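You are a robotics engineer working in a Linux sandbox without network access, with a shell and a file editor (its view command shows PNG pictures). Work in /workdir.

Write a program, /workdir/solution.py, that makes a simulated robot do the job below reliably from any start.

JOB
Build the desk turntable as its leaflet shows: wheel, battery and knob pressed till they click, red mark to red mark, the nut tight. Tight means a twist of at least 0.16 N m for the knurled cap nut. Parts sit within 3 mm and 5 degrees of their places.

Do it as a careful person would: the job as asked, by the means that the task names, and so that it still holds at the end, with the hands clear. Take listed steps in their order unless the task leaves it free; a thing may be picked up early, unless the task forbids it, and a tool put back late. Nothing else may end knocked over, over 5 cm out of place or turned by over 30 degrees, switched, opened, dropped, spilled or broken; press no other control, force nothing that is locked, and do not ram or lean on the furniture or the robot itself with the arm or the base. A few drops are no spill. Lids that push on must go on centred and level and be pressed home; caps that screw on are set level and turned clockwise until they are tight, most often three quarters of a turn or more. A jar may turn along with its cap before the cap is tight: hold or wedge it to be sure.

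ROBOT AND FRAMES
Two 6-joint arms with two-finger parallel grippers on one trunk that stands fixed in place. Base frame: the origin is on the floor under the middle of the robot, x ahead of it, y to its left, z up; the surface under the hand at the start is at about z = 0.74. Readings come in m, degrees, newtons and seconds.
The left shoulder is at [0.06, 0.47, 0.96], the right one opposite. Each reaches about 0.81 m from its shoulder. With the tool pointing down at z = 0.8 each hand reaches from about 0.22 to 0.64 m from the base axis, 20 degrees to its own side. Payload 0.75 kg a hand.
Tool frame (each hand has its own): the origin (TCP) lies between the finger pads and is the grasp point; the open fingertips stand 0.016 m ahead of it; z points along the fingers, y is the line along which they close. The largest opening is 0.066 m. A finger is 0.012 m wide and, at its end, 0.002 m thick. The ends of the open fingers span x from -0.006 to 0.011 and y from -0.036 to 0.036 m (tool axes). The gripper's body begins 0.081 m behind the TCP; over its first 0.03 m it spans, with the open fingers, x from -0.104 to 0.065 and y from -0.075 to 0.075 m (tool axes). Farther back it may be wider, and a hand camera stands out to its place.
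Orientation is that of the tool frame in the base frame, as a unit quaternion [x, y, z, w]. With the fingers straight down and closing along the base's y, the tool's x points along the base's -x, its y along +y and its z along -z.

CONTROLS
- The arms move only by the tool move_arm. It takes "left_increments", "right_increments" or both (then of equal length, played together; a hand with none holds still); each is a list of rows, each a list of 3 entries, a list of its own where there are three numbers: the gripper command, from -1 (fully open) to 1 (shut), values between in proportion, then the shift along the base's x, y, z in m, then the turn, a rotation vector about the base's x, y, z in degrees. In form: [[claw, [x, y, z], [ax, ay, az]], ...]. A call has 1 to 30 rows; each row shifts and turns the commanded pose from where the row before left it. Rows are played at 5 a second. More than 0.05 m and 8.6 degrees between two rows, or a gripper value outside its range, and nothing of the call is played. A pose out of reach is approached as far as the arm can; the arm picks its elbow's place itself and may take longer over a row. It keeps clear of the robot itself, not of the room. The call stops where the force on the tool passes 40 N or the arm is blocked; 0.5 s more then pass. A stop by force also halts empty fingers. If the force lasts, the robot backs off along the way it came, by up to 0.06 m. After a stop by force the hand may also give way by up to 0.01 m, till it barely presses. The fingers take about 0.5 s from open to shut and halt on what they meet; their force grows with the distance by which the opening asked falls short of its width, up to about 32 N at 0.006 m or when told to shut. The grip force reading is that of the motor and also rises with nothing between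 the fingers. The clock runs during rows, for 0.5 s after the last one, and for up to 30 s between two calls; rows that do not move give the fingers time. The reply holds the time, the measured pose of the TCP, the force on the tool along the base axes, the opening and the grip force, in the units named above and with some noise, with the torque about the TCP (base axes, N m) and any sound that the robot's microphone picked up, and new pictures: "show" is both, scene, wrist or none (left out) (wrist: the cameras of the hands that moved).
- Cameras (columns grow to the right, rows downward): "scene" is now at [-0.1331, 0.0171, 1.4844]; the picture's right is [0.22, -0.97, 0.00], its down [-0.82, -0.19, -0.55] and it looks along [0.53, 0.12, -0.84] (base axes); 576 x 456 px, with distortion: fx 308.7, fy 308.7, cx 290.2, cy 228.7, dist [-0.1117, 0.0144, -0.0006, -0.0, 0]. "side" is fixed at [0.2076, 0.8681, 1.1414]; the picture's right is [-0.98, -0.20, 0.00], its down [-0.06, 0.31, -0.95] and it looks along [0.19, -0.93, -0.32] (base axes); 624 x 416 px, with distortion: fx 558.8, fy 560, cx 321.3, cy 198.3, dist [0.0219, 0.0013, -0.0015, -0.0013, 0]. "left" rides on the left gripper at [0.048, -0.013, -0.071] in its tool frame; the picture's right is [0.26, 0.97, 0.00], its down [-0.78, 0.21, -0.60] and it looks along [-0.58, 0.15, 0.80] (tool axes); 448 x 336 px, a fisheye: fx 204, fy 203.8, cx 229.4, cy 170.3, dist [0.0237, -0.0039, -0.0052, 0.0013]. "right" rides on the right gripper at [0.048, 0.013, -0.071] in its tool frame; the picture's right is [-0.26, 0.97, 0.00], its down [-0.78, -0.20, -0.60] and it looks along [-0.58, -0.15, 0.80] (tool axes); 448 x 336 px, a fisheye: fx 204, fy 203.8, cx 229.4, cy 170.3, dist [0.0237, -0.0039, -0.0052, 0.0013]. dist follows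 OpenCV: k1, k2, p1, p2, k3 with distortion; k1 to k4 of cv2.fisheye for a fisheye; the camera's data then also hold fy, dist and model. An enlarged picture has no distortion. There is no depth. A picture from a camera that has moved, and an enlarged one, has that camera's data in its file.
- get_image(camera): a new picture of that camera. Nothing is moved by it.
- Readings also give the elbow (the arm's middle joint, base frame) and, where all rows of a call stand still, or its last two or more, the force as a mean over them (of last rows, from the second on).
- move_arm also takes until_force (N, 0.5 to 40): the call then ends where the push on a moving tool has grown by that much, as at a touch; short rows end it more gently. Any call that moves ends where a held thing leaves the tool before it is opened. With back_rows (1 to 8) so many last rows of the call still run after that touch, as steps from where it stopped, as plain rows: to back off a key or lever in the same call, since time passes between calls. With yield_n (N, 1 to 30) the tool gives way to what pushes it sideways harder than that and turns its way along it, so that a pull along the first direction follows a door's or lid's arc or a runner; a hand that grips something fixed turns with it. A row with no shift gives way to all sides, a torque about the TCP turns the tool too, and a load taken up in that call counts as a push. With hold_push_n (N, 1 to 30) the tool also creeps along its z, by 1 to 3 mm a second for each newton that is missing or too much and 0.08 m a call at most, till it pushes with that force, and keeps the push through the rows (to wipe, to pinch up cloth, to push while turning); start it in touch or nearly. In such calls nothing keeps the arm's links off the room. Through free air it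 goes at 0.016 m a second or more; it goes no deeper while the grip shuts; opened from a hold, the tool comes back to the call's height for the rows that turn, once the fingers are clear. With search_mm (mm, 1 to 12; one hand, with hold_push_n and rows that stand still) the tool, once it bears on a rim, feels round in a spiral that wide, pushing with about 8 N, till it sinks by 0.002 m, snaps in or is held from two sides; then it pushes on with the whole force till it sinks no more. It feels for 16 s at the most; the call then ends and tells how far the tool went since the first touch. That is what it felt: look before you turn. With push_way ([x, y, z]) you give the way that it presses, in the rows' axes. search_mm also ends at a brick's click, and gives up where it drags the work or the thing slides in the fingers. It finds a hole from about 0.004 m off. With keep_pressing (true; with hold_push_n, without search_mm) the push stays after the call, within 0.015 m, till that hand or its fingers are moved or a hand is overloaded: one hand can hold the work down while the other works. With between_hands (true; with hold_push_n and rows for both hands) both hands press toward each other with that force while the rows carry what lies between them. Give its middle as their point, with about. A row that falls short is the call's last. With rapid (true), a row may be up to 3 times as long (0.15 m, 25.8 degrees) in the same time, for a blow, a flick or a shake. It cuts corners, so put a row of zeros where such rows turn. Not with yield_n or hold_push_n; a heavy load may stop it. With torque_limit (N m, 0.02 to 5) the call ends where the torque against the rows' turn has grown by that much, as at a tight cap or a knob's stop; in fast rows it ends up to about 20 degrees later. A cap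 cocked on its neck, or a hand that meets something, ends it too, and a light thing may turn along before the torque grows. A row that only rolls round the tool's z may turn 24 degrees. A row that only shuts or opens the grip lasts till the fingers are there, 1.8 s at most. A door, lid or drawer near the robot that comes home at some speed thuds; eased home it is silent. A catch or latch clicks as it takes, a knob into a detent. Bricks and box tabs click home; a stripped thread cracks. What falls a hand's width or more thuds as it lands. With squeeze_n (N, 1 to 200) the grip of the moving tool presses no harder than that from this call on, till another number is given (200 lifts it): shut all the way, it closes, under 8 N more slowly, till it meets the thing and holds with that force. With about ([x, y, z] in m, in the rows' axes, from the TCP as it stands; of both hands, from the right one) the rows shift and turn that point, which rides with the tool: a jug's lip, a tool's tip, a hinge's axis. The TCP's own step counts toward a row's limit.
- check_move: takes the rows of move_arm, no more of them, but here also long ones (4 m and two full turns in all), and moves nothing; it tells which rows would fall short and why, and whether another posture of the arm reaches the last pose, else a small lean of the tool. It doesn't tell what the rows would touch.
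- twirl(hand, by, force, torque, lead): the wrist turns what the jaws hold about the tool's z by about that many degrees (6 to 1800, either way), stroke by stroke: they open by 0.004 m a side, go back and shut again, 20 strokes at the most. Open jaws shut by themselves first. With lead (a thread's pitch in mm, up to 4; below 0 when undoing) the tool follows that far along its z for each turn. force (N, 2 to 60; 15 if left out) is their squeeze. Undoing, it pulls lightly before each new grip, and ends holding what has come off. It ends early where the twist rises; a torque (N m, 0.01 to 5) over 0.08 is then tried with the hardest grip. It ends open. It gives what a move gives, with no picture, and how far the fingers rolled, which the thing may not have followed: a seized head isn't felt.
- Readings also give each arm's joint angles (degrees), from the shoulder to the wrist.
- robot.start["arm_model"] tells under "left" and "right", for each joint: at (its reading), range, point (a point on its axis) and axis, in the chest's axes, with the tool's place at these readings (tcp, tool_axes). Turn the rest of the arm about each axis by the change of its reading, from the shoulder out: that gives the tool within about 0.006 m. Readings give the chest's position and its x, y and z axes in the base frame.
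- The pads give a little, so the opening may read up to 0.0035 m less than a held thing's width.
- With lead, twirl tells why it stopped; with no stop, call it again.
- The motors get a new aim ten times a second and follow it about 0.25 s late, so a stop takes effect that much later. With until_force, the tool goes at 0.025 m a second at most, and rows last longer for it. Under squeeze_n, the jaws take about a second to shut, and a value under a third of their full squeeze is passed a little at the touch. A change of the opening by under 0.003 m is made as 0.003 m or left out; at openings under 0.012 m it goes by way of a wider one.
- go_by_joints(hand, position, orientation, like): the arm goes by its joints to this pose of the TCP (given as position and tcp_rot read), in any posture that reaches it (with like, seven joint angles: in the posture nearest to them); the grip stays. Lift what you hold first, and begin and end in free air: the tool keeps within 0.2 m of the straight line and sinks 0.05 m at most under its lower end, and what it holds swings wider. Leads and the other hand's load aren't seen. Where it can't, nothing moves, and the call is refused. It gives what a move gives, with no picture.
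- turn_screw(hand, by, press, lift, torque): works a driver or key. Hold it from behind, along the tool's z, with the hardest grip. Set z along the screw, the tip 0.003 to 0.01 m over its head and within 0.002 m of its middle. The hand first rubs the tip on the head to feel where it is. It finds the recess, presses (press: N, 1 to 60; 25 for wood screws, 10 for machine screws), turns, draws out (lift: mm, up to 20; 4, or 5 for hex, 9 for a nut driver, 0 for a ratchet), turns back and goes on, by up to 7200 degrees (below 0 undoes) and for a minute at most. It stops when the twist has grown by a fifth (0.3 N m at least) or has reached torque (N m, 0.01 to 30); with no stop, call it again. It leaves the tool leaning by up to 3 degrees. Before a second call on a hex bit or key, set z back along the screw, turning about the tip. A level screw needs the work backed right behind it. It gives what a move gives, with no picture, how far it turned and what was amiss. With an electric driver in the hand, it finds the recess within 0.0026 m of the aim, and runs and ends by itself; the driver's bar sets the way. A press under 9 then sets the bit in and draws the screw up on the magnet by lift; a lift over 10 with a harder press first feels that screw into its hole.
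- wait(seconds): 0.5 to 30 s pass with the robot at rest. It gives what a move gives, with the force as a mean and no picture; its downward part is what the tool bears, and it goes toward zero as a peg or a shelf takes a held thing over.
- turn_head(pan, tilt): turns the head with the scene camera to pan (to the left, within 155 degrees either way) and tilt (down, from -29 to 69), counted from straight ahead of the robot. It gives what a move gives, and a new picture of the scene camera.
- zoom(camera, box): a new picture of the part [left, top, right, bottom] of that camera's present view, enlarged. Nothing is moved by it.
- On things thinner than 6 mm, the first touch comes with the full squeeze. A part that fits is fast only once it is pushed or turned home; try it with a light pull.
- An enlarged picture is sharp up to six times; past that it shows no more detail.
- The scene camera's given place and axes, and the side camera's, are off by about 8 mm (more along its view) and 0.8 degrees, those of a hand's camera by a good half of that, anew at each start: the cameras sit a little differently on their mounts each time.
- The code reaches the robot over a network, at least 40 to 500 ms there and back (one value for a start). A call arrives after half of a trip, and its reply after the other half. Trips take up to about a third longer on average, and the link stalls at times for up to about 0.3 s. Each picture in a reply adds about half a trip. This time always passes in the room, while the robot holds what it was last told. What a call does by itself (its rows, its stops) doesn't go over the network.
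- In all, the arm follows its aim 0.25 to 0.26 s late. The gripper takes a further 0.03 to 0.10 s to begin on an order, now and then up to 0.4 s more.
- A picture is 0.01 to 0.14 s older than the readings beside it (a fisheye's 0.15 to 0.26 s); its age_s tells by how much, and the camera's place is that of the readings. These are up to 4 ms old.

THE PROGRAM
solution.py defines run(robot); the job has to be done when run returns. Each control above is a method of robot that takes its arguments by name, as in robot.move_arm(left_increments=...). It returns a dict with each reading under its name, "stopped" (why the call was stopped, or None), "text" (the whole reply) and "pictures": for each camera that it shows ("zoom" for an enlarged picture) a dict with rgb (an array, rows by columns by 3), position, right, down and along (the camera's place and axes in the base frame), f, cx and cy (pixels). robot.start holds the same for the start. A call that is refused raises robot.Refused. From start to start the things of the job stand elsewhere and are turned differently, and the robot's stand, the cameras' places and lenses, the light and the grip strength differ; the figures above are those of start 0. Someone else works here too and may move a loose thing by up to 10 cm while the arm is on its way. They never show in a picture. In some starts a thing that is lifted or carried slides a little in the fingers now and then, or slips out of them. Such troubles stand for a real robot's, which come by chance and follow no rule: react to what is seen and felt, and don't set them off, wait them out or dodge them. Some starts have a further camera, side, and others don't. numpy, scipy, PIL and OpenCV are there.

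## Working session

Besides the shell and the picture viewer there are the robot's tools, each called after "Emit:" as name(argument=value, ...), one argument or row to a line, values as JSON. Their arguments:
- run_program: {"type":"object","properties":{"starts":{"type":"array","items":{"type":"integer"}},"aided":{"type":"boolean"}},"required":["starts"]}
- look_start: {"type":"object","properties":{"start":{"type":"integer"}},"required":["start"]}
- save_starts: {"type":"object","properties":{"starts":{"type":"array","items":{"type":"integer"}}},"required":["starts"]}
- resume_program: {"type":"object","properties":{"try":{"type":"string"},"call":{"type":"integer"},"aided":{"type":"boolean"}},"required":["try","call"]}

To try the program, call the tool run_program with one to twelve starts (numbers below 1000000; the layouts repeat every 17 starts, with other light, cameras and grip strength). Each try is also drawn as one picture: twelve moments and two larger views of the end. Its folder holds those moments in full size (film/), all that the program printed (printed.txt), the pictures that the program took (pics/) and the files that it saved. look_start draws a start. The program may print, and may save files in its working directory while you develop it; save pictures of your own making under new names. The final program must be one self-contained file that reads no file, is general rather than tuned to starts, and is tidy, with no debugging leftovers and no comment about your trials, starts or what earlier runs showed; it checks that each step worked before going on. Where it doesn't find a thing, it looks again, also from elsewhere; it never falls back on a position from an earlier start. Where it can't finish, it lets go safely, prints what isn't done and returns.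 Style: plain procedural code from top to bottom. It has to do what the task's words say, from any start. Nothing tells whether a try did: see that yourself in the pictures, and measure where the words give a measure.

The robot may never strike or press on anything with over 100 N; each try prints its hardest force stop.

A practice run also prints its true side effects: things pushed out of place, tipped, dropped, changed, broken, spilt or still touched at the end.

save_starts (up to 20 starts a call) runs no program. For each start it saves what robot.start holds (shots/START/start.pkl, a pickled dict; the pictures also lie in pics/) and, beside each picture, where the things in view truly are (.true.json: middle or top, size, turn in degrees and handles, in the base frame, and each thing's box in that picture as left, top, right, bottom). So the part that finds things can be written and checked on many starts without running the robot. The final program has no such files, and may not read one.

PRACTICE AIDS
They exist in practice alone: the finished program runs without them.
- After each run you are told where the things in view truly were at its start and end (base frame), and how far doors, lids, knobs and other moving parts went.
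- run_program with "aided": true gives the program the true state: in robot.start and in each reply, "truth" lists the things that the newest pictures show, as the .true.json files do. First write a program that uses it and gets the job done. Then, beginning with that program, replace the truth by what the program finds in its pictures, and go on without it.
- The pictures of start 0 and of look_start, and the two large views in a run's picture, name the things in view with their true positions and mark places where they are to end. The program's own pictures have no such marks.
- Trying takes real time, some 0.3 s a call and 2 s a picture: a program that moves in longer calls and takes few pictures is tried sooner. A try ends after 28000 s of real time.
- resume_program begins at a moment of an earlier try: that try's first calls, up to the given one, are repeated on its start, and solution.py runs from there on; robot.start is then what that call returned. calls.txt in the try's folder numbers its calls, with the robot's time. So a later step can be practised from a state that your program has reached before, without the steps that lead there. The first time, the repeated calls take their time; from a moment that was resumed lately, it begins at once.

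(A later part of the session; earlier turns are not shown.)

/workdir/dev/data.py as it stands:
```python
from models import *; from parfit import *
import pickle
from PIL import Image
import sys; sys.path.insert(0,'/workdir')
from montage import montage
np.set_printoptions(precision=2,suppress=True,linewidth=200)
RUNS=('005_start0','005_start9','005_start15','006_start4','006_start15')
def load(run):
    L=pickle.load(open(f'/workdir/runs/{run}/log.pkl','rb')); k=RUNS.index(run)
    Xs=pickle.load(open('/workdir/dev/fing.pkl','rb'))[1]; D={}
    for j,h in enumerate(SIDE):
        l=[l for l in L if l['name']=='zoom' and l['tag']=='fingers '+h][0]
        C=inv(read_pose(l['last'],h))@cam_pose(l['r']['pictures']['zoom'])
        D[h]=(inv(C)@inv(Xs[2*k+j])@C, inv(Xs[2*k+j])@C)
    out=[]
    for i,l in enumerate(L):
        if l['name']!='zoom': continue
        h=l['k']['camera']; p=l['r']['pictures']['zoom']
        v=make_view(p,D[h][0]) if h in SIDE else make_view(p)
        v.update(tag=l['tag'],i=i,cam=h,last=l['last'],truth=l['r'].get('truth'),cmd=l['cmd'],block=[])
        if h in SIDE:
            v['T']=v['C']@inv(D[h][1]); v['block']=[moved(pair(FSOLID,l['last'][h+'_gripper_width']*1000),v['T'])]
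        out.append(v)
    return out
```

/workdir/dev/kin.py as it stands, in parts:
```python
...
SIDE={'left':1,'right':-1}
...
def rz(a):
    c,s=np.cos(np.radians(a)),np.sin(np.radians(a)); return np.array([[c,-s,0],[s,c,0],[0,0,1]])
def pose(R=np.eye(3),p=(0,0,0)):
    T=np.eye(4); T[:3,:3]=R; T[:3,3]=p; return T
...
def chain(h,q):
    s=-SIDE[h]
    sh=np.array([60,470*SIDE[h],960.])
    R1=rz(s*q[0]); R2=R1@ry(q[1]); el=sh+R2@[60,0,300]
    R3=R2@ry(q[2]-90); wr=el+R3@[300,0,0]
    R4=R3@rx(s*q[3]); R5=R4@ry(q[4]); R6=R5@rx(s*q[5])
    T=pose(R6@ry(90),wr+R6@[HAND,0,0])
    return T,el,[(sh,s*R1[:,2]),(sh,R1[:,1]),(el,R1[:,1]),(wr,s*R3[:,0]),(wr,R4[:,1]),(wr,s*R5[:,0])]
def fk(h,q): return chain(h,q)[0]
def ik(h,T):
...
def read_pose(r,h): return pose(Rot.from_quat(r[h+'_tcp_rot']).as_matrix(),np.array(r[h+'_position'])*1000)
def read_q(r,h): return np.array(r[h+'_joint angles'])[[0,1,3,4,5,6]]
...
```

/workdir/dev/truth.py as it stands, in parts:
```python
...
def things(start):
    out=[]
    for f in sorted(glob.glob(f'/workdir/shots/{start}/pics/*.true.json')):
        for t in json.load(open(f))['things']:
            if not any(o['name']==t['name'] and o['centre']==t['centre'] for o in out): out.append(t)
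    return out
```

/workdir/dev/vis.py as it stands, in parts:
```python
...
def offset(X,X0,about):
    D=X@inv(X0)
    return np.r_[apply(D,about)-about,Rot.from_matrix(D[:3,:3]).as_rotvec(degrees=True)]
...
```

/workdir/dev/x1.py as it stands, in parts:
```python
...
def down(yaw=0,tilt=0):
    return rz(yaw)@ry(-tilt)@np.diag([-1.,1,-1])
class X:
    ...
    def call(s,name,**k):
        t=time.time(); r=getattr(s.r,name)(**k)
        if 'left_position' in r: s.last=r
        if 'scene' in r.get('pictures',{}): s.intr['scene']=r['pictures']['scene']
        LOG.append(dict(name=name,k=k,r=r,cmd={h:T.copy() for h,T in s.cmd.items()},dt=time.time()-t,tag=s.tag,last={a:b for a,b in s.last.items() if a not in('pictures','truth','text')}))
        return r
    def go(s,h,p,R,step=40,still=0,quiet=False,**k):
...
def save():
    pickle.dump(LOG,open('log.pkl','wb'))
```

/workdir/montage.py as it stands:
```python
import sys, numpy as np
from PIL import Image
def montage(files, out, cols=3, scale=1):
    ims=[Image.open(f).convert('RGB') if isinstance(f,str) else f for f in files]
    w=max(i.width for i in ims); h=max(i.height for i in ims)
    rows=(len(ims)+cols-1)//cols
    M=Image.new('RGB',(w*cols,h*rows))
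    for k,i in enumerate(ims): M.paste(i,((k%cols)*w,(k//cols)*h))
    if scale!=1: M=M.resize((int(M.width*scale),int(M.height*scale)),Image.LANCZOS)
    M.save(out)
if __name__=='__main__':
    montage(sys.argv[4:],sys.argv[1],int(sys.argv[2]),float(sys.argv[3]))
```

View /workdir/v/a.png

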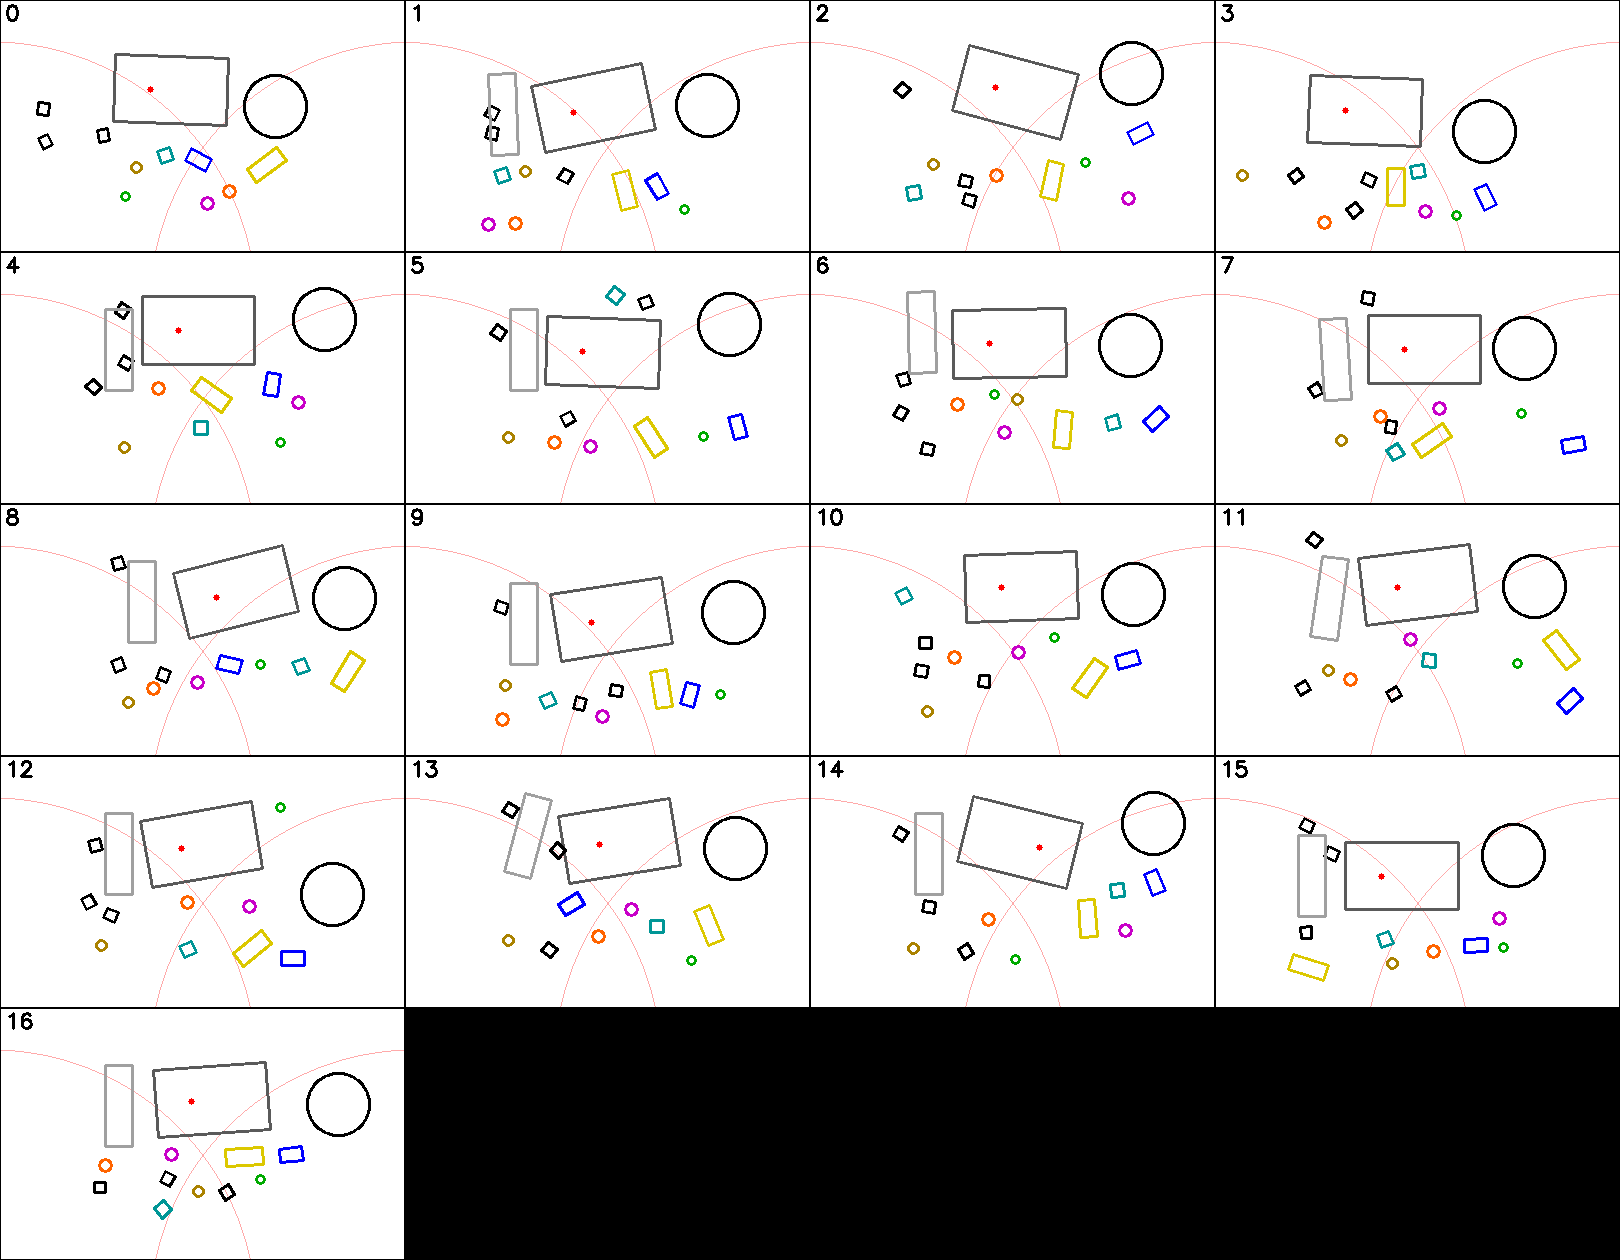

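```bash
cd /workdir; cat > solution.py <<'EOF'
import sys; sys.path.insert(0,'/workdir/dev')
from x1 import *
def run(robot):
    x=X(robot); D=[]
    def sync(h,p,R):
        r=x.call('go_by_joints',hand=h,position=(np.array(p)/1000).tolist(),orientation=Rot.from_matrix(R).as_quat().tolist())
        x.cmd[h]=pose(R,p); print(h,'sync',np.round(ik(h,x.cmd[h])-ik(h,read_pose(r,h)),2),r['time_s'])
    def both(Q,still=3,n=None):
        rows={}; T={h:fk(h,Q[h]) for h in Q}
        d={h:(T[h][:3,3]-x.cmd[h][:3,3],Rot.from_matrix(T[h][:3,:3]@x.cmd[h][:3,:3].T).as_rotvec(degrees=True)) for h in Q}
        n=n or int(max(max(np.linalg.norm(a)/35,np.linalg.norm(b)/7,1) for a,b in d.values())+1)
        for h in Q:
            rows[h+'_increments']=[[x.g[h],(d[h][0]/n/1000).tolist(),(d[h][1]/n).tolist()]]*n+[[x.g[h],[0,0,0],[0,0,0]]]*still; x.cmd[h]=T[h]
        return x.call('move_arm',**rows)
    for h in SIDE: sync(h,[330,SIDE[h]*250,1000],down(-SIDE[h]*30))
    rng=np.random.default_rng(1)
    for k in range(14):
        while True:
            p=np.array([rng.uniform(270,560),rng.uniform(130,380),rng.uniform(880,930)]); az=np.degrees(np.arctan2(p[1]-470,p[0]-60))
            R=down(az+rng.uniform(-20,20),rng.choice([0,0,15,30]))@rz(rng.uniform(-70,70)); q=ik('left',pose(R,p))
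            if q is not None and q[2]>40: break
        Q={h:q for h in SIDE}
        for s in (1,-1):
            x.tag='pre'; both({h:q-s*np.array([1.5,4,3,3,3,3])*[1,1,-1,1,1,1] for h in SIDE},still=1)
            x.tag=('edge',k,s); both(Q,n=3,still=2)
            x.tag=('late',k,s); both(Q,n=1,still=4)
    # small reversal steps at a stretched posture
    q=ik('left',pose(down(-50),[400,130,900])); q[5]=0
    both({h:q for h in SIDE})
    for k,a in enumerate([1,1,1,1,-1,-1,-1,-1,-1,-1,-1,-1,-1,-1,1,1,1,1,1,1,1,1,1,1]):
        q=q+a*np.array([0.08,0.5,-0.25,0.15,0.15,0.15]); x.tag=('step',k); both({h:q for h in SIDE},n=1,still=1)
    x.tag='push'
    b=x.truth['turntable base'][0]
    if abs(b['centre'][1]-0.1)<0.04 and b['centre'][0]<0.5:
        x.g['left']=1; y=b['centre'][1]*1000+30
        x.go('left',[395,y,860],down(0),still=2)
        x.go('left',[395,y,764],down(0),still=2,step=20)
        for X_ in (420,450,480,505): x.go('left',[X_,y,764],down(0),still=2,step=8)
        x.go('left',[480,y,764],down(0)); x.go('left',[400,y,950],down(0))
    save()
EOF
python3 -c "
import sys; sys.path.insert(0,'dev'); from truth import *
for s in (3,9,15): print([t for t in things(s) if 'base' in t['name']])"
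```

```text
[{'name': 'turntable base', 'centre': [0.493, 0.116, 0.781], 'size': [0.25, 0.15, 0.081], 'yaw': -92.0, 'tilt': 0, 'foot_top_z': [0.74, 0.821], 'box': [135, 102, 243, 187]}]
[{'name': 'turntable base', 'centre': [0.484, -0.009, 0.781], 'size': [0.25, 0.15, 0.081], 'yaw': -81.0, 'tilt': 0, 'foot_top_z': [0.74, 0.821], 'box': [102, 92, 242, 169]}]
[{'name': 'turntable base', 'centre': [0.473, 0.035, 0.781], 'size': [0.25, 0.15, 0.081], 'yaw': -90.0, 'tilt': 0, 'foot_top_z': [0.74, 0.821], 'box': [67, 38, 236, 164]}]
```

Emit:
run_program(
  starts=[3,8],
  aided=true,
)

```text
start 3: the program ran to its end; ended at 210 s after 119 calls; force stops 0; side effects: none; picture: runs/008_start3/film.png
truly, at the start (base frame, m): turntable base middle [0.493, 0.116, 0.781], turned -92.0 degrees; roller middle [0.273, 0.14, 0.752], turned 128.0 degrees; roller middle [0.34, 0.108, 0.752], turned -111.0 degrees; roller middle [0.349, 0.27, 0.764], turned -52.0 degrees; brass bearing middle [0.35, 0.39, 0.754], turned -129.0 degrees; stepper motor middle [0.359, -0.001, 0.76], turned -82.0 degrees; dotted platter middle [0.447, -0.149, 0.755], turned 161.0 degrees; wheel guard middle [0.325, 0.048, 0.768], turned -90.0 degrees; drive wheel middle [0.245, 0.207, 0.747], turned -145.0 degrees; knurled cap nut middle [0.269, -0.017, 0.748], turned 116.0 degrees; battery pack middle [0.302, -0.151, 0.751], turned 116.0 degrees; speed knob middle [0.262, -0.086, 0.75], turned 27.0 degrees; green plug middle [0.355, -0.279, 0.745], turned 0.0 degrees; white plug middle [0.296, -0.279, 0.746], turned 0.0 degrees; green plug middle [0.401, -0.279, 0.745], turned 0.0 degrees; white plug middle [0.25, -0.279, 0.746], turned 0.0 degrees
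truly, at the end (base frame, m): turntable base middle [0.569, 0.102, 0.781], turned -100.0 degrees; roller middle [0.273, 0.14, 0.752], turned 128.0 degrees; roller middle [0.34, 0.108, 0.752], turned -111.0 degrees; roller middle [0.349, 0.27, 0.764], turned -52.0 degrees; brass bearing middle [0.35, 0.39, 0.754], turned -129.0 degrees; stepper motor middle [0.359, -0.001, 0.76], turned -82.0 degrees; dotted platter middle [0.447, -0.149, 0.755], turned 161.0 degrees; wheel guard middle [0.325, 0.048, 0.768], turned -90.0 degrees; drive wheel middle [0.245, 0.207, 0.747], turned -145.0 degrees; knurled cap nut middle [0.269, -0.017, 0.748], turned 116.0 degrees; battery pack middle [0.302, -0.151, 0.751], turned 116.0 degrees; speed knob middle [0.262, -0.086, 0.75], turned 27.0 degrees; green plug middle [0.401, -0.279, 0.745], turned 0.0 degrees; green plug middle [0.355, -0.279, 0.745], turned 0.0 degrees; white plug middle [0.296, -0.279, 0.746], turned 0.0 degrees; roller holder middle [0.389, 0.3, 0.756], turned -85.0 degrees
left sync [-0.17 -1.83  0.13  0.02 -0.19 -0.38] 1.4
right sync [-0.04 -2.05  0.36 -0.07 -0.42 -0.34] 3.4
left [395. 146. 860.] err [ -2.9   1.5 -13.5] [ 1.5  1.4 -0.3] F [4.7, -5.2, -0.3] q [44.2, 30.9, 0.0, 87.1, -0.1, 64.1, 43.8] None 196.2
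left [395. 146. 764.] err [-0.7 -0.3  0.7] [ 0.3  0.2 -0.3] F [1.9, -1.6, 3.6] q [44.2, 39.2, 0.0, 90.3, -0.1, 50.9, 43.9] None 198.4
left [420. 146. 764.] err [-7.   2.6 -4.9] [ 0.9  0.9 -0.2] F [-10.0, 7.1, 2.9] q [42.3, 42.0, 0.0, 85.9, -0.1, 53.4, 42.1] None 200.4
left [450. 146. 764.] err [-9.7  0.2 -5.2] [ 0.8  1.1 -0.5] F [-13.5, 5.9, 4.6] q [40.4, 45.6, 0.0, 78.5, 0.1, 57.2, 39.8] None 202.4
left [480. 146. 764.] err [-9.7 -0.4 -5. ] [ 0.8  1.1 -0.5] F [-14.4, 7.1, 4.3] q [38.3, 49.8, 0.0, 70.0, 0.1, 61.5, 37.7] None 204.4
left [505. 146. 764.] err [-10.7  -3.   -4.8] [ 0.6  1.1 -0.8] F [-16.3, 8.3, 5.3] q [36.9, 54.0, 0.0, 61.6, 0.3, 65.8, 36.0] None 206.4
left [480. 146. 764.] err [ 3.1  3.3 -8.6] [0.6 0.3 0. ] F [13.3, -7.6, 1.5] q [37.2, 51.2, 0.0, 67.9, -0.2, 61.5, 37.4] None 207.4
left [400. 146. 950.] err [  1.    1.3 -20.4] [ 1.8  1.4 -0.2] F [4.3, -4.6, -0.9] q [43.5, 26.4, 0.0, 77.8, -0.3, 78.2, 43.3] None 209.5

start 8: the program ran to its end; ended at 172 s after 111 calls; force stops 0; side effects: none; picture: runs/008_start8/film.png
truly, at the start (base frame, m): turntable base middle [0.544, -0.074, 0.781], turned -76.0 degrees; roller middle [0.36, 0.087, 0.752], turned -20.0 degrees; roller middle [0.382, 0.187, 0.752], turned -162.0 degrees; roller middle [0.608, 0.187, 0.752], turned 17.0 degrees; brass bearing middle [0.298, 0.164, 0.754], turned 25.0 degrees; stepper motor middle [0.379, -0.219, 0.76], turned -160.0 degrees; dotted platter middle [0.53, -0.316, 0.755], turned -167.0 degrees; wheel guard middle [0.367, -0.323, 0.768], turned 58.0 degrees; drive wheel middle [0.33, 0.108, 0.747], turned 134.0 degrees; knurled cap nut middle [0.343, 0.011, 0.748], turned 99.0 degrees; battery pack middle [0.383, -0.06, 0.751],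 turned 166.0 degrees; speed knob middle [0.383, -0.128, 0.75], turned -41.0 degrees; roller holder middle [0.523, 0.135, 0.756], turned -90.0 degrees; white plug middle [0.346, -0.479, 0.746], turned 0.0 degrees; white plug middle [0.3, -0.479, 0.746], turned 0.0 degrees; green plug middle [0.405, -0.479, 0.745], turned 0.0 degrees
truly, at the end (base frame, m): turntable base middle [0.544, -0.074, 0.781], turned -76.0 degrees; roller middle [0.36, 0.087, 0.752], turned -20.0 degrees; roller middle [0.382, 0.187, 0.752], turned -162.0 degrees; roller middle [0.608, 0.187, 0.752], turned 17.0 degrees; brass bearing middle [0.298, 0.164, 0.754], turned 25.0 degrees; stepper motor middle [0.379, -0.219, 0.76], turned -160.0 degrees; dotted platter middle [0.53, -0.316, 0.755], turned -167.0 degrees; wheel guard middle [0.367, -0.323, 0.768], turned 58.0 degrees; drive wheel middle [0.33, 0.108, 0.747], turned 134.0 degrees; knurled cap nut middle [0.343, 0.011, 0.748], turned 99.0 degrees; battery pack middle [0.383, -0.06, 0.751], turned 166.0 degrees; speed knob middle [0.383, -0.128, 0.75], turned -41.0 degrees; roller holder middle [0.523, 0.135, 0.756], turned -90.0 degrees; copper heat sink middle [0.458, 0.4, 0.757], turned -84.0 degrees; laser module middle [0.458, 0.47, 0.761], turned -90.0 degrees; laser window middle [0.523, 0.45, 0.747], turned -90.0 degrees
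left sync [-0.27 -2.05  0.35  0.08 -0.35 -0.38] 1.6
right sync [-0.04 -2.01  0.24 -0.18 -0.29 -0.34] 2.9
```

```bash
cd /workdir; ls runs; cat > t7.py <<'EOF'
import sys,glob; sys.path.insert(0,'/workdir/dev')
from kin import *; import pickle
np.set_printoptions(precision=2,suppress=True,linewidth=200)
def levers(h,q):
    T,el,ax=chain(h,q); wr=ax[3][0]
    return np.array([[np.cross(P-p,[0,0,-1])@a/1000 if k<=lim else 0 for P,lim in ((el,1),(wr,2),(T[:3,3],5),(wr+100*T[:3,0],5))] for k,(p,a) in enumerate(ax)])
ALL=[]
for f in sorted(glob.glob('runs/00[89]_*/log.pkl')):
    L=pickle.load(open(f,'rb'))
    for h in SIDE:
        E={}
        for l in L:
            if type(l['tag']) is tuple and l['tag'][0]!='step':
                q=ik(h,read_pose(l['r'],h)); E[l['tag']]=(ik(h,l['cmd'][h])-q,q)
        d=np.array([1,1,-1,1,1,1])
        up=np.array([E['edge',k,1][0] for k in range(14)]); dn=np.array([E['edge',k,-1][0] for k in range(14)])
        up2=np.array([E['late',k,1][0] for k in range(14)]); dn2=np.array([E['late',k,-1][0] for k in range(14)])
        w=(up-dn)/2*d; b=(up+dn)/2; w2=(up2-dn2)/2*d
        print(f[5:16],h,'w',w.mean(0),'sd',w.std(0),'late w',w2.mean(0),'b',b.mean(0),'sd',b.std(0))
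        lev=np.array([levers(h,E['edge',k,1][1]) for k in range(14)]); ALL.append((w,b,lev))
w,b,lev=[np.concatenate(a) for a in zip(*ALL)]
for j in range(6):
    for nm,y in (('w',w),('b',b)):
        A=np.c_[np.ones(len(y)),lev[:,j]]; x=np.linalg.solve(A.T@A+1e-4*np.eye(5),A.T@y[:,j]); print(j,nm,x,'res',(A@x-y[:,j]).std().round(2),end='   ')
    print()
h='left'; q0=None
for l in L:
    if type(l['tag']) is tuple and l['tag'][0]=='step':
        q=ik(h,read_pose(l['r'],h)); q0=q if q0 is None else q0; print(l['tag'][1],q-q0,ik(h,l['cmd'][h])-q)
EOF
python3 t7.py
```

```text
002_start1
003_start0
004_start0
005_start0
005_start15
005_start9
006_start15
006_start4
007_start0
008_start3
008_start8
008_start3/ left w [0.14 1.   0.51 0.13 0.29 0.17] sd [0.06 0.19 0.08 0.1  0.11 0.15] late w [0.12 0.95 0.42 0.1  0.26 0.18] b [ 0.12 -1.11 -0.14 -0.03 -0.22  0.15] sd [0.11 0.35 0.15 0.13 0.17 0.14]
008_start3/ right w [0.11 0.97 0.49 0.2  0.26 0.09] sd [0.05 0.2  0.07 0.15 0.1  0.18] late w [0.1  0.9  0.37 0.16 0.2  0.1 ] b [ 0.1  -1.1  -0.11 -0.04 -0.21  0.15] sd [0.11 0.38 0.13 0.21 0.13 0.23]
008_start8/ left w [0.13 0.99 0.45 0.15 0.2  0.15] sd [0.07 0.17 0.09 0.12 0.1  0.1 ] late w [0.1  0.94 0.37 0.12 0.19 0.16] b [ 0.12 -1.14 -0.11  0.   -0.17  0.15] sd [0.12 0.36 0.13 0.16 0.12 0.28]
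008_start8/ right w [0.1  1.02 0.39 0.12 0.23 0.16] sd [0.07 0.22 0.13 0.09 0.12 0.13] late w [0.08 0.98 0.32 0.1  0.19 0.16] b [ 0.05 -1.09 -0.19  0.02 -0.18  0.08] sd [0.09 0.37 0.15 0.15 0.17 0.15]
0 w [0.12 0.   0.   0.   0.  ] res 0.06   0 b [0.1 0.  0.  0.  0. ] res 0.11   
1 w [ 0.5   0.01 -0.85  0.45  2.15] res 0.08   1 b [-1.94 -7.66  7.82 -0.1  -4.2 ] res 0.13   
2 w [ 0.75  0.   -3.   -0.19  2.92] res 0.1   2 b [ 0.81  0.   -8.33  0.49  5.96] res 0.13   
3 w [0.15 0.   0.   2.98 0.17] res 0.11   3 b [ 0.01  0.    0.   -7.84  0.58] res 0.13   
4 w [ 0.4   0.    0.   -0.79  1.96] res 0.11   4 b [-0.32  0.    0.   -2.83 -2.16] res 0.13   
5 w [0.14 0.   0.   0.   3.41] res 0.15   5 b [ 0.13  0.    0.   -0.   -7.36] res 0.21   
0 [0. 0. 0. 0. 0. 0.] [ 0.31 -1.62 -0.09  0.18 -0.26  0.55]
1 [ 0.05 -0.08  0.13  0.06  0.06  0.4 ] [ 0.33 -1.03 -0.47  0.27 -0.17  0.3 ]
2 [ 0.13 -0.06  0.07  0.22  0.16  0.42] [ 0.33 -0.55 -0.66  0.26 -0.11  0.42]
3 [ 0.23  0.12 -0.39  0.72  0.36  0.72] [ 0.32 -0.24 -0.45 -0.09 -0.17  0.27]
4 [ 0.32  0.18 -0.53  0.66  0.59  0.83] [ 0.14 -0.8  -0.06 -0.18 -0.55  0.01]
5 [ 0.34  0.16 -0.38  0.36  0.09  0.84] [ 0.05 -1.27  0.04 -0.03 -0.19 -0.14]
6 [ 0.22  0.14 -0.02  0.39 -0.15  0.19] [ 0.09 -1.76 -0.07 -0.21 -0.11  0.35]
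7 [ 0.19  0.14 -0.1   0.28 -0.02  0.21] [ 0.03 -2.26  0.26 -0.25 -0.39  0.19]
8 [ 0.18 -0.14  0.13 -0.08 -0.2   0.21] [-0.03 -2.48  0.28 -0.04 -0.35  0.04]
9 [ 0.13 -0.52  0.09 -0.11 -0.14  0.17] [-0.06 -2.6   0.57 -0.16 -0.56 -0.07]
10 [ 0.04 -0.93  0.36 -0.14 -0.36  0.08] [-0.05 -2.69  0.55 -0.28 -0.49 -0.14]
11 [ 0.05 -1.5   0.79 -0.48 -0.7  -0.15] [-0.14 -2.61  0.37 -0.09 -0.3  -0.05]
12 [-0.05 -2.09  1.12 -0.46 -0.72 -0.26] [-0.12 -2.53  0.29 -0.26 -0.44 -0.09]
13 [-0.14 -2.87  1.74 -0.63 -1.23 -0.66] [-0.11 -2.24 -0.08 -0.25 -0.08  0.16]
14 [-0.13 -2.88  1.73 -0.74 -1.17 -0.61] [-0.04 -1.74 -0.32  0.02  0.01  0.26]
15 [-0.11 -3.02  1.94 -0.78 -1.35 -0.21] [ 0.01 -1.1  -0.78  0.21  0.34  0.  ]
16 [-0.16 -2.99  1.81 -0.47 -1.12 -0.37] [ 0.15 -0.63 -0.9   0.05  0.27  0.32]
17 [-0.01 -2.73  1.04 -0.49 -0.35 -0.22] [ 0.08 -0.38 -0.38  0.21 -0.36  0.31]
18 [ 0.05 -2.55  0.93 -0.49 -0.42 -0.16] [ 0.1  -0.07 -0.52  0.36 -0.13  0.4 ]
19 [ 0.06 -1.8   0.68 -0.21 -0.28  0.13] [ 0.17 -0.32 -0.52  0.24 -0.12  0.27]
20 [ 0.22 -1.65  0.71 -0.16 -0.35  0.37] [ 0.09  0.03 -0.8   0.34  0.1   0.17]
21 [ 0.32 -0.69 -0.2   0.01  0.27  0.68] [ 0.07 -0.43 -0.14  0.32 -0.37  0.02]
22 [ 0.49 -0.45 -0.15  0.06  0.09  0.83] [-0.03 -0.16 -0.44  0.41 -0.05  0.01]
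23 [ 0.46  0.2  -0.56  0.39  0.59  0.85] [ 0.08 -0.31 -0.28  0.24 -0.39  0.15]
```

```bash
cd /workdir; cat > t9.py <<'EOF'
import sys,glob; sys.path.insert(0,'/workdir/dev')
from kin import *; import pickle
np.set_printoptions(precision=2,suppress=True,linewidth=200)
L=pickle.load(open('runs/008_start8/log.pkl','rb')); h='left'; q0=None
for l in L:
    if type(l['tag']) is tuple and l['tag'][0]=='step':
        r=l['r']; q=read_q(r,h); q0=q if q0 is None else q0
        T=read_pose(r,h); F=fk(h,q)
        print(l['tag'][1],q-q0,'lag',ik(h,l['cmd'][h])-q,'dp',T[:3,3]-F[:3,3],'dr',Rot.from_matrix(T[:3,:3]@F[:3,:3].T).as_rotvec(degrees=True),'p',T[:3,3],'el',r['left_elbow'])
print('idle right arm')
L=pickle.load(open('runs/007_start0/log.pkl','rb'))
for l in L[50:58]: print(l['r']['right_position'],l['r']['right_tcp_rot'],l['r']['right_joint angles'],l['r']['right_elbow'])
EOF
python3 t9.py
```

```text
0 [0. 0. 0. 0. 0. 0.] lag [ 0.38 -1.7  -0.09  0.15 -0.21  0.65] dp [-0.41 -0.33  0.72] dr [-0.   -0.05  0.02] p [399.2 133.6 883.1] el [0.2049, 0.3259, 1.187]
1 [ 0.1  0.  -0.1  0.   0.2  0.5] lag [ 0.36 -1.2  -0.24  0.3  -0.26  0.3 ] dp [-0.71  0.25  0.32] dr [-0.04 -0.   -0.02] p [398.2 133.7 883.2] el [0.2049, 0.3259, 1.187]
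2 [ 0.2  0.  -0.1  0.2  0.3  0.5] lag [ 0.34 -0.7  -0.49  0.25 -0.21  0.45] dp [-0.31  0.27  0.4 ] dr [-0.04 -0.06  0.02] p [397.3 132.9 883.3] el [0.2049, 0.3259, 1.187]
3 [ 0.3  0.2 -0.6  0.7  0.6  0.8] lag [ 0.32 -0.4  -0.24 -0.1  -0.36  0.3 ] dp [-0.19  0.18  0.33] dr [-0.09 -0.11  0.02] p [396.6 130.1 884. ] el [0.205, 0.3252, 1.187]
4 [ 0.4  0.2 -0.7  0.7  0.7  0.8] lag [ 0.14 -0.9   0.11 -0.25 -0.61  0.15] dp [-0.22  0.59  0.04] dr [ 0.06 -0.04  0.12] p [396.1 129.8 884.2] el [0.205, 0.3242, 1.186]
5 [ 0.4  0.2 -0.6  0.4  0.4  0.8] lag [ 0.06 -1.4   0.26 -0.1  -0.46  0.  ] dp [ 0.01  0.15 -0.03] dr [-0.07 -0.17  0.11] p [397.4 129.7 883.6] el [0.205, 0.3242, 1.186]
6 [ 0.3  0.2 -0.2  0.3  0.   0.3] lag [ 0.08 -1.9   0.11 -0.15 -0.21  0.35] dp [-0.41  0.21  0.34] dr [-0.09 -0.    0.03] p [397.3 131.1 882. ] el [0.2051, 0.325, 1.1871]
7 [ 0.3  0.2 -0.2  0.3  0.   0.3] lag [ 0.   -2.4   0.36 -0.3  -0.36  0.2 ] dp [-0.01  0.61  0.74] dr [ 0.02 -0.04  0.03] p [397.7 131.5 882.4] el [0.2051, 0.325, 1.1871]
8 [ 0.3 -0.1 -0.1 -0.1  0.1  0.3] lag [-0.08 -2.6   0.51 -0.05 -0.61  0.05] dp [ 0.19  0.44 -0.1 ] dr [-0.1  -0.11  0.05] p [398.5 132.6 883.6] el [0.2051, 0.325, 1.1871]
9 [ 0.2 -0.5  0.  -0.1 -0.1  0.2] lag [-0.06 -2.7   0.66 -0.2  -0.56  0.  ] dp [-0.18  0.33  0.46] dr [ 0.02 -0.04  0.05] p [399.2 132.6 887. ] el [0.2042, 0.327, 1.189]
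10 [ 0.1 -0.9  0.3 -0.2 -0.2  0.1] lag [-0.04 -2.8   0.61 -0.25 -0.61 -0.05] dp [ 0.01 -0.3   0.68] dr [-0.14 -0.1   0.09] p [399.7 133.3 889.1] el [0.2031, 0.328, 1.1908]
11 [ 0.1 -1.4  0.6 -0.5 -0.5 -0.1] lag [-0.12 -2.8   0.56 -0.1  -0.46 -0.  ] dp [-0.25  0.05  0.68] dr [-0.1  -0.12  0.02] p [400.2 134.3 891.8] el [0.201, 0.3299, 1.192]
12 [ 0.  -2.   0.9 -0.5 -0.6 -0.1] lag [-0.1  -2.7   0.51 -0.25 -0.51 -0.15] dp [-0.66  0.39  0.34] dr [-0.02 -0.01 -0.08] p [400.  135.6 895. ] el [0.1998, 0.332, 1.1942]
13 [-0.1 -2.9  1.7 -0.7 -1.2 -0.6] lag [-0.08 -2.3  -0.04 -0.2  -0.06  0.2 ] dp [-0.43 -0.13  0.29] dr [-0.03  0.03  0.03] p [400.5 136.9 898.5] el [0.1971, 0.3341, 1.1971]
14 [-0.1 -2.9  1.7 -0.8 -1.2 -0.6] lag [ 0.   -1.8  -0.29  0.05  0.09  0.35] dp [-0.56 -0.06  0.38] dr [0.01 0.05 0.06] p [400.6 137.2 898.6] el [0.197, 0.335, 1.197]
15 [-0.1 -3.   1.7 -0.8 -1.1 -0.2] lag [ 0.08 -1.2  -0.54  0.2   0.14  0.1 ] dp [-0.69 -0.03 -0.35] dr [-0.04 -0.05  0.02] p [400.3 137.4 898.7] el [0.197, 0.335, 1.197]
16 [-0.1 -3.   1.7 -0.6 -0.9 -0.2] lag [ 0.16 -0.7  -0.79  0.15  0.09  0.25] dp [-0.24 -0.36  0.06] dr [-0.17 -0.03 -0.04] p [399.8 137.1 899.1] el [0.197, 0.335, 1.197]
17 [ 0.  -2.7  0.9 -0.5 -0.2 -0.2] lag [ 0.14 -0.5  -0.24  0.2  -0.46  0.4 ] dp [-0.52 -0.16  0.29] dr [-0.05 -0.07  0.02] p [399.7 135.5 900.8] el [0.1979, 0.3341, 1.1969]
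18 [ 0.1 -2.6  0.8 -0.5 -0.4 -0.1] lag [ 0.12 -0.1  -0.39  0.35 -0.11  0.45] dp [-0.62  0.42 -0.36] dr [0.1  0.08 0.02] p [399.8 134.7 899.8] el [0.1981, 0.3331, 1.196]
19 [ 0.1 -1.8  0.6 -0.3 -0.2  0.2] lag [ 0.2  -0.4  -0.44  0.3  -0.16  0.3 ] dp [-0.47 -0.19  0.32] dr [-0.07  0.01  0.02] p [399.1 134.  894.8] el [0.2, 0.331, 1.1941]
20 [ 0.3 -1.6  0.6 -0.3 -0.2  0.4] lag [ 0.08 -0.1  -0.69  0.45 -0.01  0.25] dp [-0.24 -0.17  0.59] dr [-0.17 -0.02  0.13] p [398.  133.  893.4] el [0.1998, 0.3301, 1.1931]
21 [ 0.4 -0.7 -0.3  0.   0.4  0.7] lag [ 0.06 -0.5  -0.04  0.3  -0.46  0.1 ] dp [-0.03  0.21  0.09] dr [-0.03 -0.05  0.08] p [398.  131.  889.8] el [0.2029, 0.3271, 1.1899]
22 [ 0.6 -0.4 -0.3  0.   0.3  0.9] lag [-0.06 -0.3  -0.29  0.45 -0.21  0.05] dp [0.08 0.17 0.41] dr [-0.13 -0.08  0.08] p [396.9 129.8 887.6] el [0.2031, 0.3259, 1.189]
23 [ 0.6  0.2 -0.7  0.3  0.7  0.9] lag [ 0.02 -0.4  -0.14  0.3  -0.46  0.2 ] dp [-0.07  0.53  0.05] dr [-0.05  0.03  0.14] p [396.  129.5 884.2] el [0.205, 0.324, 1.186]
idle right arm
[0.2994, -0.4198, 1.0238] [0.0, 1.0, 0.004, -0.002] [11.4, -21.2, 0.0, 118.4, 0.5, 82.9, 11.3] [0.0081, -0.48, 1.2611]
[0.2994, -0.4198, 1.0238] [0.0, 1.0, 0.004, -0.002] [11.4, -21.2, 0.0, 118.4, 0.5, 82.9, 11.3] [0.0081, -0.48, 1.2611]
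[0.2992, -0.4197, 1.0239] [0.0, 1.0, 0.004, -0.002] [11.4, -21.2, 0.0, 118.4, 0.5, 82.9, 11.3] [0.0081, -0.48, 1.2611]
[0.2992, -0.4197, 1.0239] [0.0, 1.0, 0.004, -0.002] [11.4, -21.2, 0.0, 118.4, 0.5, 82.9, 11.3] [0.0081, -0.48, 1.2611]
[0.2992, -0.4197, 1.0239] [0.0, 1.0, 0.004, -0.002] [11.4, -21.2, 0.0, 118.4, 0.5, 82.9, 11.3] [0.0081, -0.48, 1.2611]
[0.2992, -0.4197, 1.0239] [0.0, 1.0, 0.004, -0.002] [11.4, -21.2, 0.0, 118.4, 0.5, 82.9, 11.3] [0.0081, -0.48, 1.2611]
[0.2992, -0.4197, 1.0239] [0.0, 1.0, 0.004, -0.002] [11.4, -21.2, 0.0, 118.4, 0.5, 82.9, 11.3] [0.0081, -0.48, 1.2611]
[0.2992, -0.4197, 1.024] [0.0, 1.0, 0.004, -0.002] [11.4, -21.2, 0.0, 118.4, 0.5, 82.9, 11.3] [0.0081, -0.48, 1.2611]
```

```bash
cd /workdir; cat > t9.py <<'EOF'
import sys,glob; sys.path.insert(0,'/workdir/dev')
from kin import *; import pickle
np.set_printoptions(precision=2,suppress=True,linewidth=200)
L=pickle.load(open('runs/008_start8/log.pkl','rb')); h='left'
E={l['tag']:l for l in L if type(l['tag']) is tuple}
for k in range(8):
    for s in (1,-1):
        a,b=E['edge',k,s],E['late',k,s]
        print(k,s,'lag',ik(h,a['cmd'][h])-read_q(a['r'],h),'late-edge',read_q(b['r'],h)-read_q(a['r'],h),(read_pose(b['r'],h)-read_pose(a['r'],h))[:3,3],'err',(read_pose(b['r'],h)-a['cmd'][h])[:3,3])
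print([ (l['r']['time_s'],len(l['k']['left_increments'])) for l in L[5:14]])
EOF
python3 t9.py
```

```text
0 1 lag [ 0.14 -0.23 -0.55  0.    0.17  0.48] late-edge [ 0.   0.  -0.1  0.   0.   0. ] [ 0.4 -0.3  0.3] err [-2.63  1.78 -3.51]
0 -1 lag [-0.06 -2.13  0.25 -0.1  -0.13  0.08] late-edge [0. 0. 0. 0. 0. 0.] [-0.2  0.1  0.1] err [ -2.23   0.28 -12.61]
1 1 lag [ 0.04 -0.56 -0.22  0.6  -0.22  0.21] late-edge [ 0.   0.  -0.1  0.1  0.   0. ] [ 0.2 -0.3  0.2] err [-1.13  3.   -5.98]
1 -1 lag [-0.16 -2.86  0.28 -0.1  -0.22 -0.19] late-edge [ 0.  -0.1  0.1  0.   0.   0. ] [-0.1  0.2  0.2] err [ -3.73  -0.4  -23.38]
2 1 lag [ 0.33 -0.51 -0.34 -0.1   0.05  0.36] late-edge [ 0.   0.  -0.1  0.   0.   0. ] [ 0.2 -0.4  0.2] err [-0.16  2.97 -5.12]
2 -1 lag [-0.17 -2.91  0.66 -0.2  -0.45 -0.24] late-edge [ 0.  -0.1  0.   0.   0.   0. ] [0.  0.2 0.3] err [ -2.06  -1.13 -18.92]
3 1 lag [ 0.09 -0.51 -0.26  0.3  -0.13  0.06] late-edge [ 0.   0.  -0.1  0.   0.1  0. ] [ 0.3 -0.4  0.2] err [-0.7   3.24 -4.62]
3 -1 lag [ 0.09 -2.61  0.64 -0.3  -0.53 -0.04] late-edge [ 0.  -0.1  0.1  0.   0.   0. ] [-0.2  0.3  0.1] err [ -2.2    1.54 -16.62]
4 1 lag [ 0.13 -0.23 -0.45  0.1  -0.02  0.03] late-edge [ 0.   0.  -0.1  0.   0.   0. ] [ 0.4 -0.3  0.3] err [-2.31  1.82 -3.28]
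4 -1 lag [-0.17 -2.13  0.55 -0.3  -0.72 -0.17] late-edge [ 0.   0.   0.1 -0.1  0.   0. ] [-0.3  0.2  0. ] err [ -1.91  -1.28 -10.98]
5 1 lag [ 0.42 -0.03 -0.42  0.23 -0.16  0.37] late-edge [0.1 0.  0.  0.  0.  0. ] [ 0.5 -0.3  0.4] err [-2.39  3.02 -2.5 ]
5 -1 lag [-0.08 -1.53  0.48 -0.07 -0.66 -0.33] late-edge [0. 0. 0. 0. 0. 0.] [-0.3  0.1 -0.2] err [-1.49 -0.28 -5.3 ]
6 1 lag [ 0.32 -0.04 -0.82  0.32 -0.15  0.38] late-edge [ 0.   0.  -0.1  0.   0.   0. ] [ 0.3 -0.3  0.3] err [-3.54  4.55 -4.36]
6 -1 lag [ 0.12 -2.24  0.18 -0.18 -0.35  0.18] late-edge [ 0.  -0.1  0.1  0.  -0.1  0. ] [-0.2  0.2  0. ] err [ -2.04   1.55 -17.56]
7 1 lag [ 0.23  0.32 -0.69  0.05  0.03  0.22] late-edge [ 0.   0.1 -0.1  0.   0.   0. ] [ 0.4 -0.3  0.4] err [-2.48  3.47 -2.23]
7 -1 lag [-0.17 -1.18  0.31  0.05 -0.57 -0.38] late-edge [0.  0.  0.1 0.  0.  0. ] [-0.2  0.3 -0.1] err [-1.28  0.67 -5.13]
[(8.2, 5), (9.4, 3), (11.0, 5), (12.6, 5), (16.2, 15), (17.9, 5), (19.5, 5), (20.7, 3), (22.3, 5)]
```

```bash
cd /workdir; cat > t7.py <<'EOF'
import sys,glob; sys.path.insert(0,'/workdir/dev')
from kin import *; import pickle
np.set_printoptions(precision=2,suppress=True,linewidth=200)
def load(h,q,m=(0.9,0.8,0.3)):
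    T,el,ax=chain(h,q); wr=ax[3][0]
    return np.array([sum(np.cross(P-p,[0,0,-1])@a/1000*mm*(k<=lim) for P,lim,mm in zip((el,wr,T[:3,3]),(1,2,5),m)) for k,(p,a) in enumerate(ax)])
U=[];Dn=[];Q=[]
for f in sorted(glob.glob('runs/008_*/log.pkl')):
    L=pickle.load(open(f,'rb'))
    for h in SIDE:
        E={}
        for l in L:
            if type(l['tag']) is tuple and l['tag'][0]!='step':
                q=read_q(l['r'],h); E[l['tag']]=(ik(h,l['cmd'][h])-ik(h,read_pose(l['r'],h)),q)
        for k in range(14):
            U.append((E['edge',k,1][0]+E['late',k,1][0])/2); Dn.append((E['edge',k,-1][0]+E['late',k,-1][0])/2); Q.append((h,E['edge',k,1][1]))
U=np.array(U);Dn=np.array(Dn); w=(U-Dn)/2*[1,1,-1,1,1,1]; b=(U+Dn)/2
for m in ((0.9,0.8,0.3),(0.5,0.8,0.5),(0.3,1,0.3)):
    t=np.array([load(h,q,m) for h,q in Q]); print(m,'load range',t.min(0),t.max(0))
    for j in range(6):
        for nm,y,f in (('w',w,np.abs(t)),('b',b,t)):
            A=np.c_[np.ones(len(y)),f[:,j]]; x=np.linalg.solve(A.T@A+1e-4*np.eye(2),A.T@y[:,j]); print(j,nm,x,'res',(A@x-y[:,j]).std().round(2),end='   ')
        print()
# stiffness from the press test
L=pickle.load(open('runs/007_start0/log.pkl','rb'))
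for l in L:
    r=l['r']
    if l['name']=='move_arm' and 'left_mean force' in r and r['left_position'][2]<0.759 and not r['stopped']:
        h='left'; q=ik(h,read_pose(r,h)); T,_,ax=chain(h,q); F=np.array(r['left_mean force'])
        print('lag',ik(h,l['cmd'][h])-q,'F',F,'tauZ',np.array([np.cross(a,T[:3,3]-p)@[0,0,F[2]]/1000 for p,a in ax]),r['left_position'])
EOF
python3 t7.py
```

```text
(0.9, 0.8, 0.3) load range [ 0.    0.24  0.28 -0.01 -0.   -0.  ] [0.   0.78 0.32 0.01 0.02 0.  ]
0 w [0.11 0.  ] res 0.07   0 b [0.1 0. ] res 0.11   
1 w [0.52 0.88] res 0.09   1 b [-0.24 -1.69] res 0.14   
2 w [ 0.62 -0.68] res 0.1   2 b [ 0.5  -2.09] res 0.14   
3 w [0.13 5.75] res 0.11   3 b [ -0.   -26.11] res 0.14   
4 w [ 0.24 -2.41] res 0.11   4 b [-0.16 -9.82] res 0.13   
5 w [ 0.15 -0.  ] res 0.14   5 b [0.14 0.  ] res 0.21   
(0.5, 0.8, 0.5) load range [ 0.    0.3   0.33 -0.01 -0.   -0.  ] [0.   0.8  0.38 0.02 0.03 0.  ]
0 w [0.11 0.  ] res 0.07   0 b [0.1 0. ] res 0.11   
1 w [0.44 0.97] res 0.09   1 b [-0.08 -1.87] res 0.15   
2 w [ 0.67 -0.71] res 0.1   2 b [ 0.39 -1.47] res 0.14   
3 w [0.13 3.88] res 0.11   3 b [ -0.   -17.19] res 0.13   
4 w [ 0.24 -1.48] res 0.11   4 b [-0.16 -6.01] res 0.13   
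5 w [ 0.15 -0.  ] res 0.14   5 b [0.14 0.  ] res 0.21   
(0.3, 1, 0.3) load range [ 0.    0.3   0.33 -0.01 -0.   -0.  ] [0.   0.75 0.38 0.01 0.02 0.  ]
0 w [0.11 0.  ] res 0.07   0 b [0.1 0. ] res 0.11   
1 w [0.41 1.06] res 0.09   1 b [-0.03 -2.05] res 0.15   
2 w [ 0.59 -0.51] res 0.1   2 b [ 0.52 -1.83] res 0.14   
3 w [0.13 5.75] res 0.11   3 b [ -0.   -26.11] res 0.14   
4 w [ 0.24 -2.41] res 0.11   4 b [-0.16 -9.82] res 0.13   
5 w [ 0.15 -0.  ] res 0.14   5 b [0.14 0.  ] res 0.21   
lag [ 0.63  1.74 -0.83 -1.8  -0.29  1.85] F [ 0.61 -0.78  2.8 ] tauZ [ 0.   -0.89 -0.43  0.   -0.01 -0.  ] [0.329, 0.3011, 0.7585]
lag [ 0.72  1.86 -0.77 -1.9  -0.59  2.17] F [-1.84  1.48  6.37] tauZ [ 0.   -2.02 -0.96  0.01 -0.01 -0.  ] [0.3292, 0.3014, 0.7554]
lag [ 0.74  2.56 -0.81 -1.9  -1.25  2.05] F [-5.93  4.35 18.71] tauZ [ 0.   -5.94 -2.8   0.03 -0.03  0.  ] [0.3293, 0.3015, 0.7552]
lag [ 0.74  3.31 -0.91 -1.84 -1.79  2.  ] F [-8.73  7.64 32.35] tauZ [  0.   -10.28  -4.85   0.05  -0.07   0.  ] [0.3295, 0.3015, 0.7551]
lag [ 0.83  4.84 -0.62 -1.86 -2.78  2.11] F [-7.78  5.58 22.41] tauZ [ 0.   -7.23 -3.46  0.03 -0.11  0.  ] [0.334, 0.2994, 0.7555]
```

```bash
cd /workdir; grep -l fing t[1-5].py; cat t4.py | cut -c1-220 | head -50; python3 -c "
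import sys; sys.path.insert(0,'dev')
from data import *
p,Xs=pickle.load(open('dev/fing.pkl','rb'))
for X in Xs: print(offset(X,np.eye(4),np.zeros(3)))
for l in pickle.load(open('runs/006_start4/log.pkl','rb'))[78:88]: print(l['name'],l['k'].get('box'),l['last']['left_gripper_width'])
"
```

```text
t2.py
import sys; sys.path.insert(0,'dev')
from data import *
from scipy.optimize import least_squares
p,G=pickle.load(open('dev/base.pkl','rb'))
for run in ('005_start0','005_start9','005_start15'):
  for h in SIDE:
    g=[x for x in G if x[0]==run+h]
    X0=g[0][2]
    obs=[]
    for name,X,_,q,T,last,cmd in g:
        Ttrue=X0@inv(X)@T
        qr=ik(h,T); qt=ik(h,Ttrue); qc=ik(h,cmd[h])
        obs.append((qr,Ttrue,qc))
        if run=='005_start15': print(h,'q',qr.round(0),'err',offset(Ttrue,T,T[:3,3]).round(1),'dq',(qt-qr).round(2),'cmd-q',(qc-qr).round(1))
    def res(x):
        out=[]
        for qr,Tt,qc in obs:
            T=pose(rz(x[6]),x[7:10])@fk(h,qr+x[:6])@pose(p=[x[10],0,x[11]])
            out.append(offset(T,Tt,Tt[:3,3])*[1,1,1,4,4,4])
        return np.r_[np.ravel(out),x[:6]/10,x[6]*3,x[7:10],x[10:]/5]
    s=least_squares(res,np.zeros(12)); print(run,h,s.x,'rms',(s.fun[:6*len(obs)].reshape(-1,6).std(0)/[1,1,1,4,4,4]))
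[ 3.45 -1.93  1.2   0.09 -0.05  0.23]
[ 3.54 -5.07 -6.68 -0.07 -0.19 -0.07]
[ 2.9  -2.1  -2.96  0.1   0.18 -0.11]
[ 1.23  0.37 -0.15 -0.48  0.04 -0.19]
[ 3.28 -4.88  0.63  0.09  0.31  0.3 ]
[-3.79 -4.46  5.43 -0.32  0.16  0.08]
[2.98 1.69 8.28 0.03 0.2  0.18]
[ 5.09 -7.51 -0.1   0.05 -0.95 -0.19]
[ 2.9  -5.17  0.74  0.12  0.2   0.42]
[-3.83 -4.61  5.64 -0.2   0.13 -0.07]
move_arm None 0.066
zoom [112, 84, 336, 252] 0.066
zoom [30, 20, 420, 320] 0.066
move_arm None 0.0502
zoom [112, 84, 336, 252] 0.0502
move_arm None 0.033
zoom [112, 84, 336, 252] 0.033
move_arm None 0.0201
zoom [112, 84, 336, 252] 0.0201
move_arm None 0.0201
```

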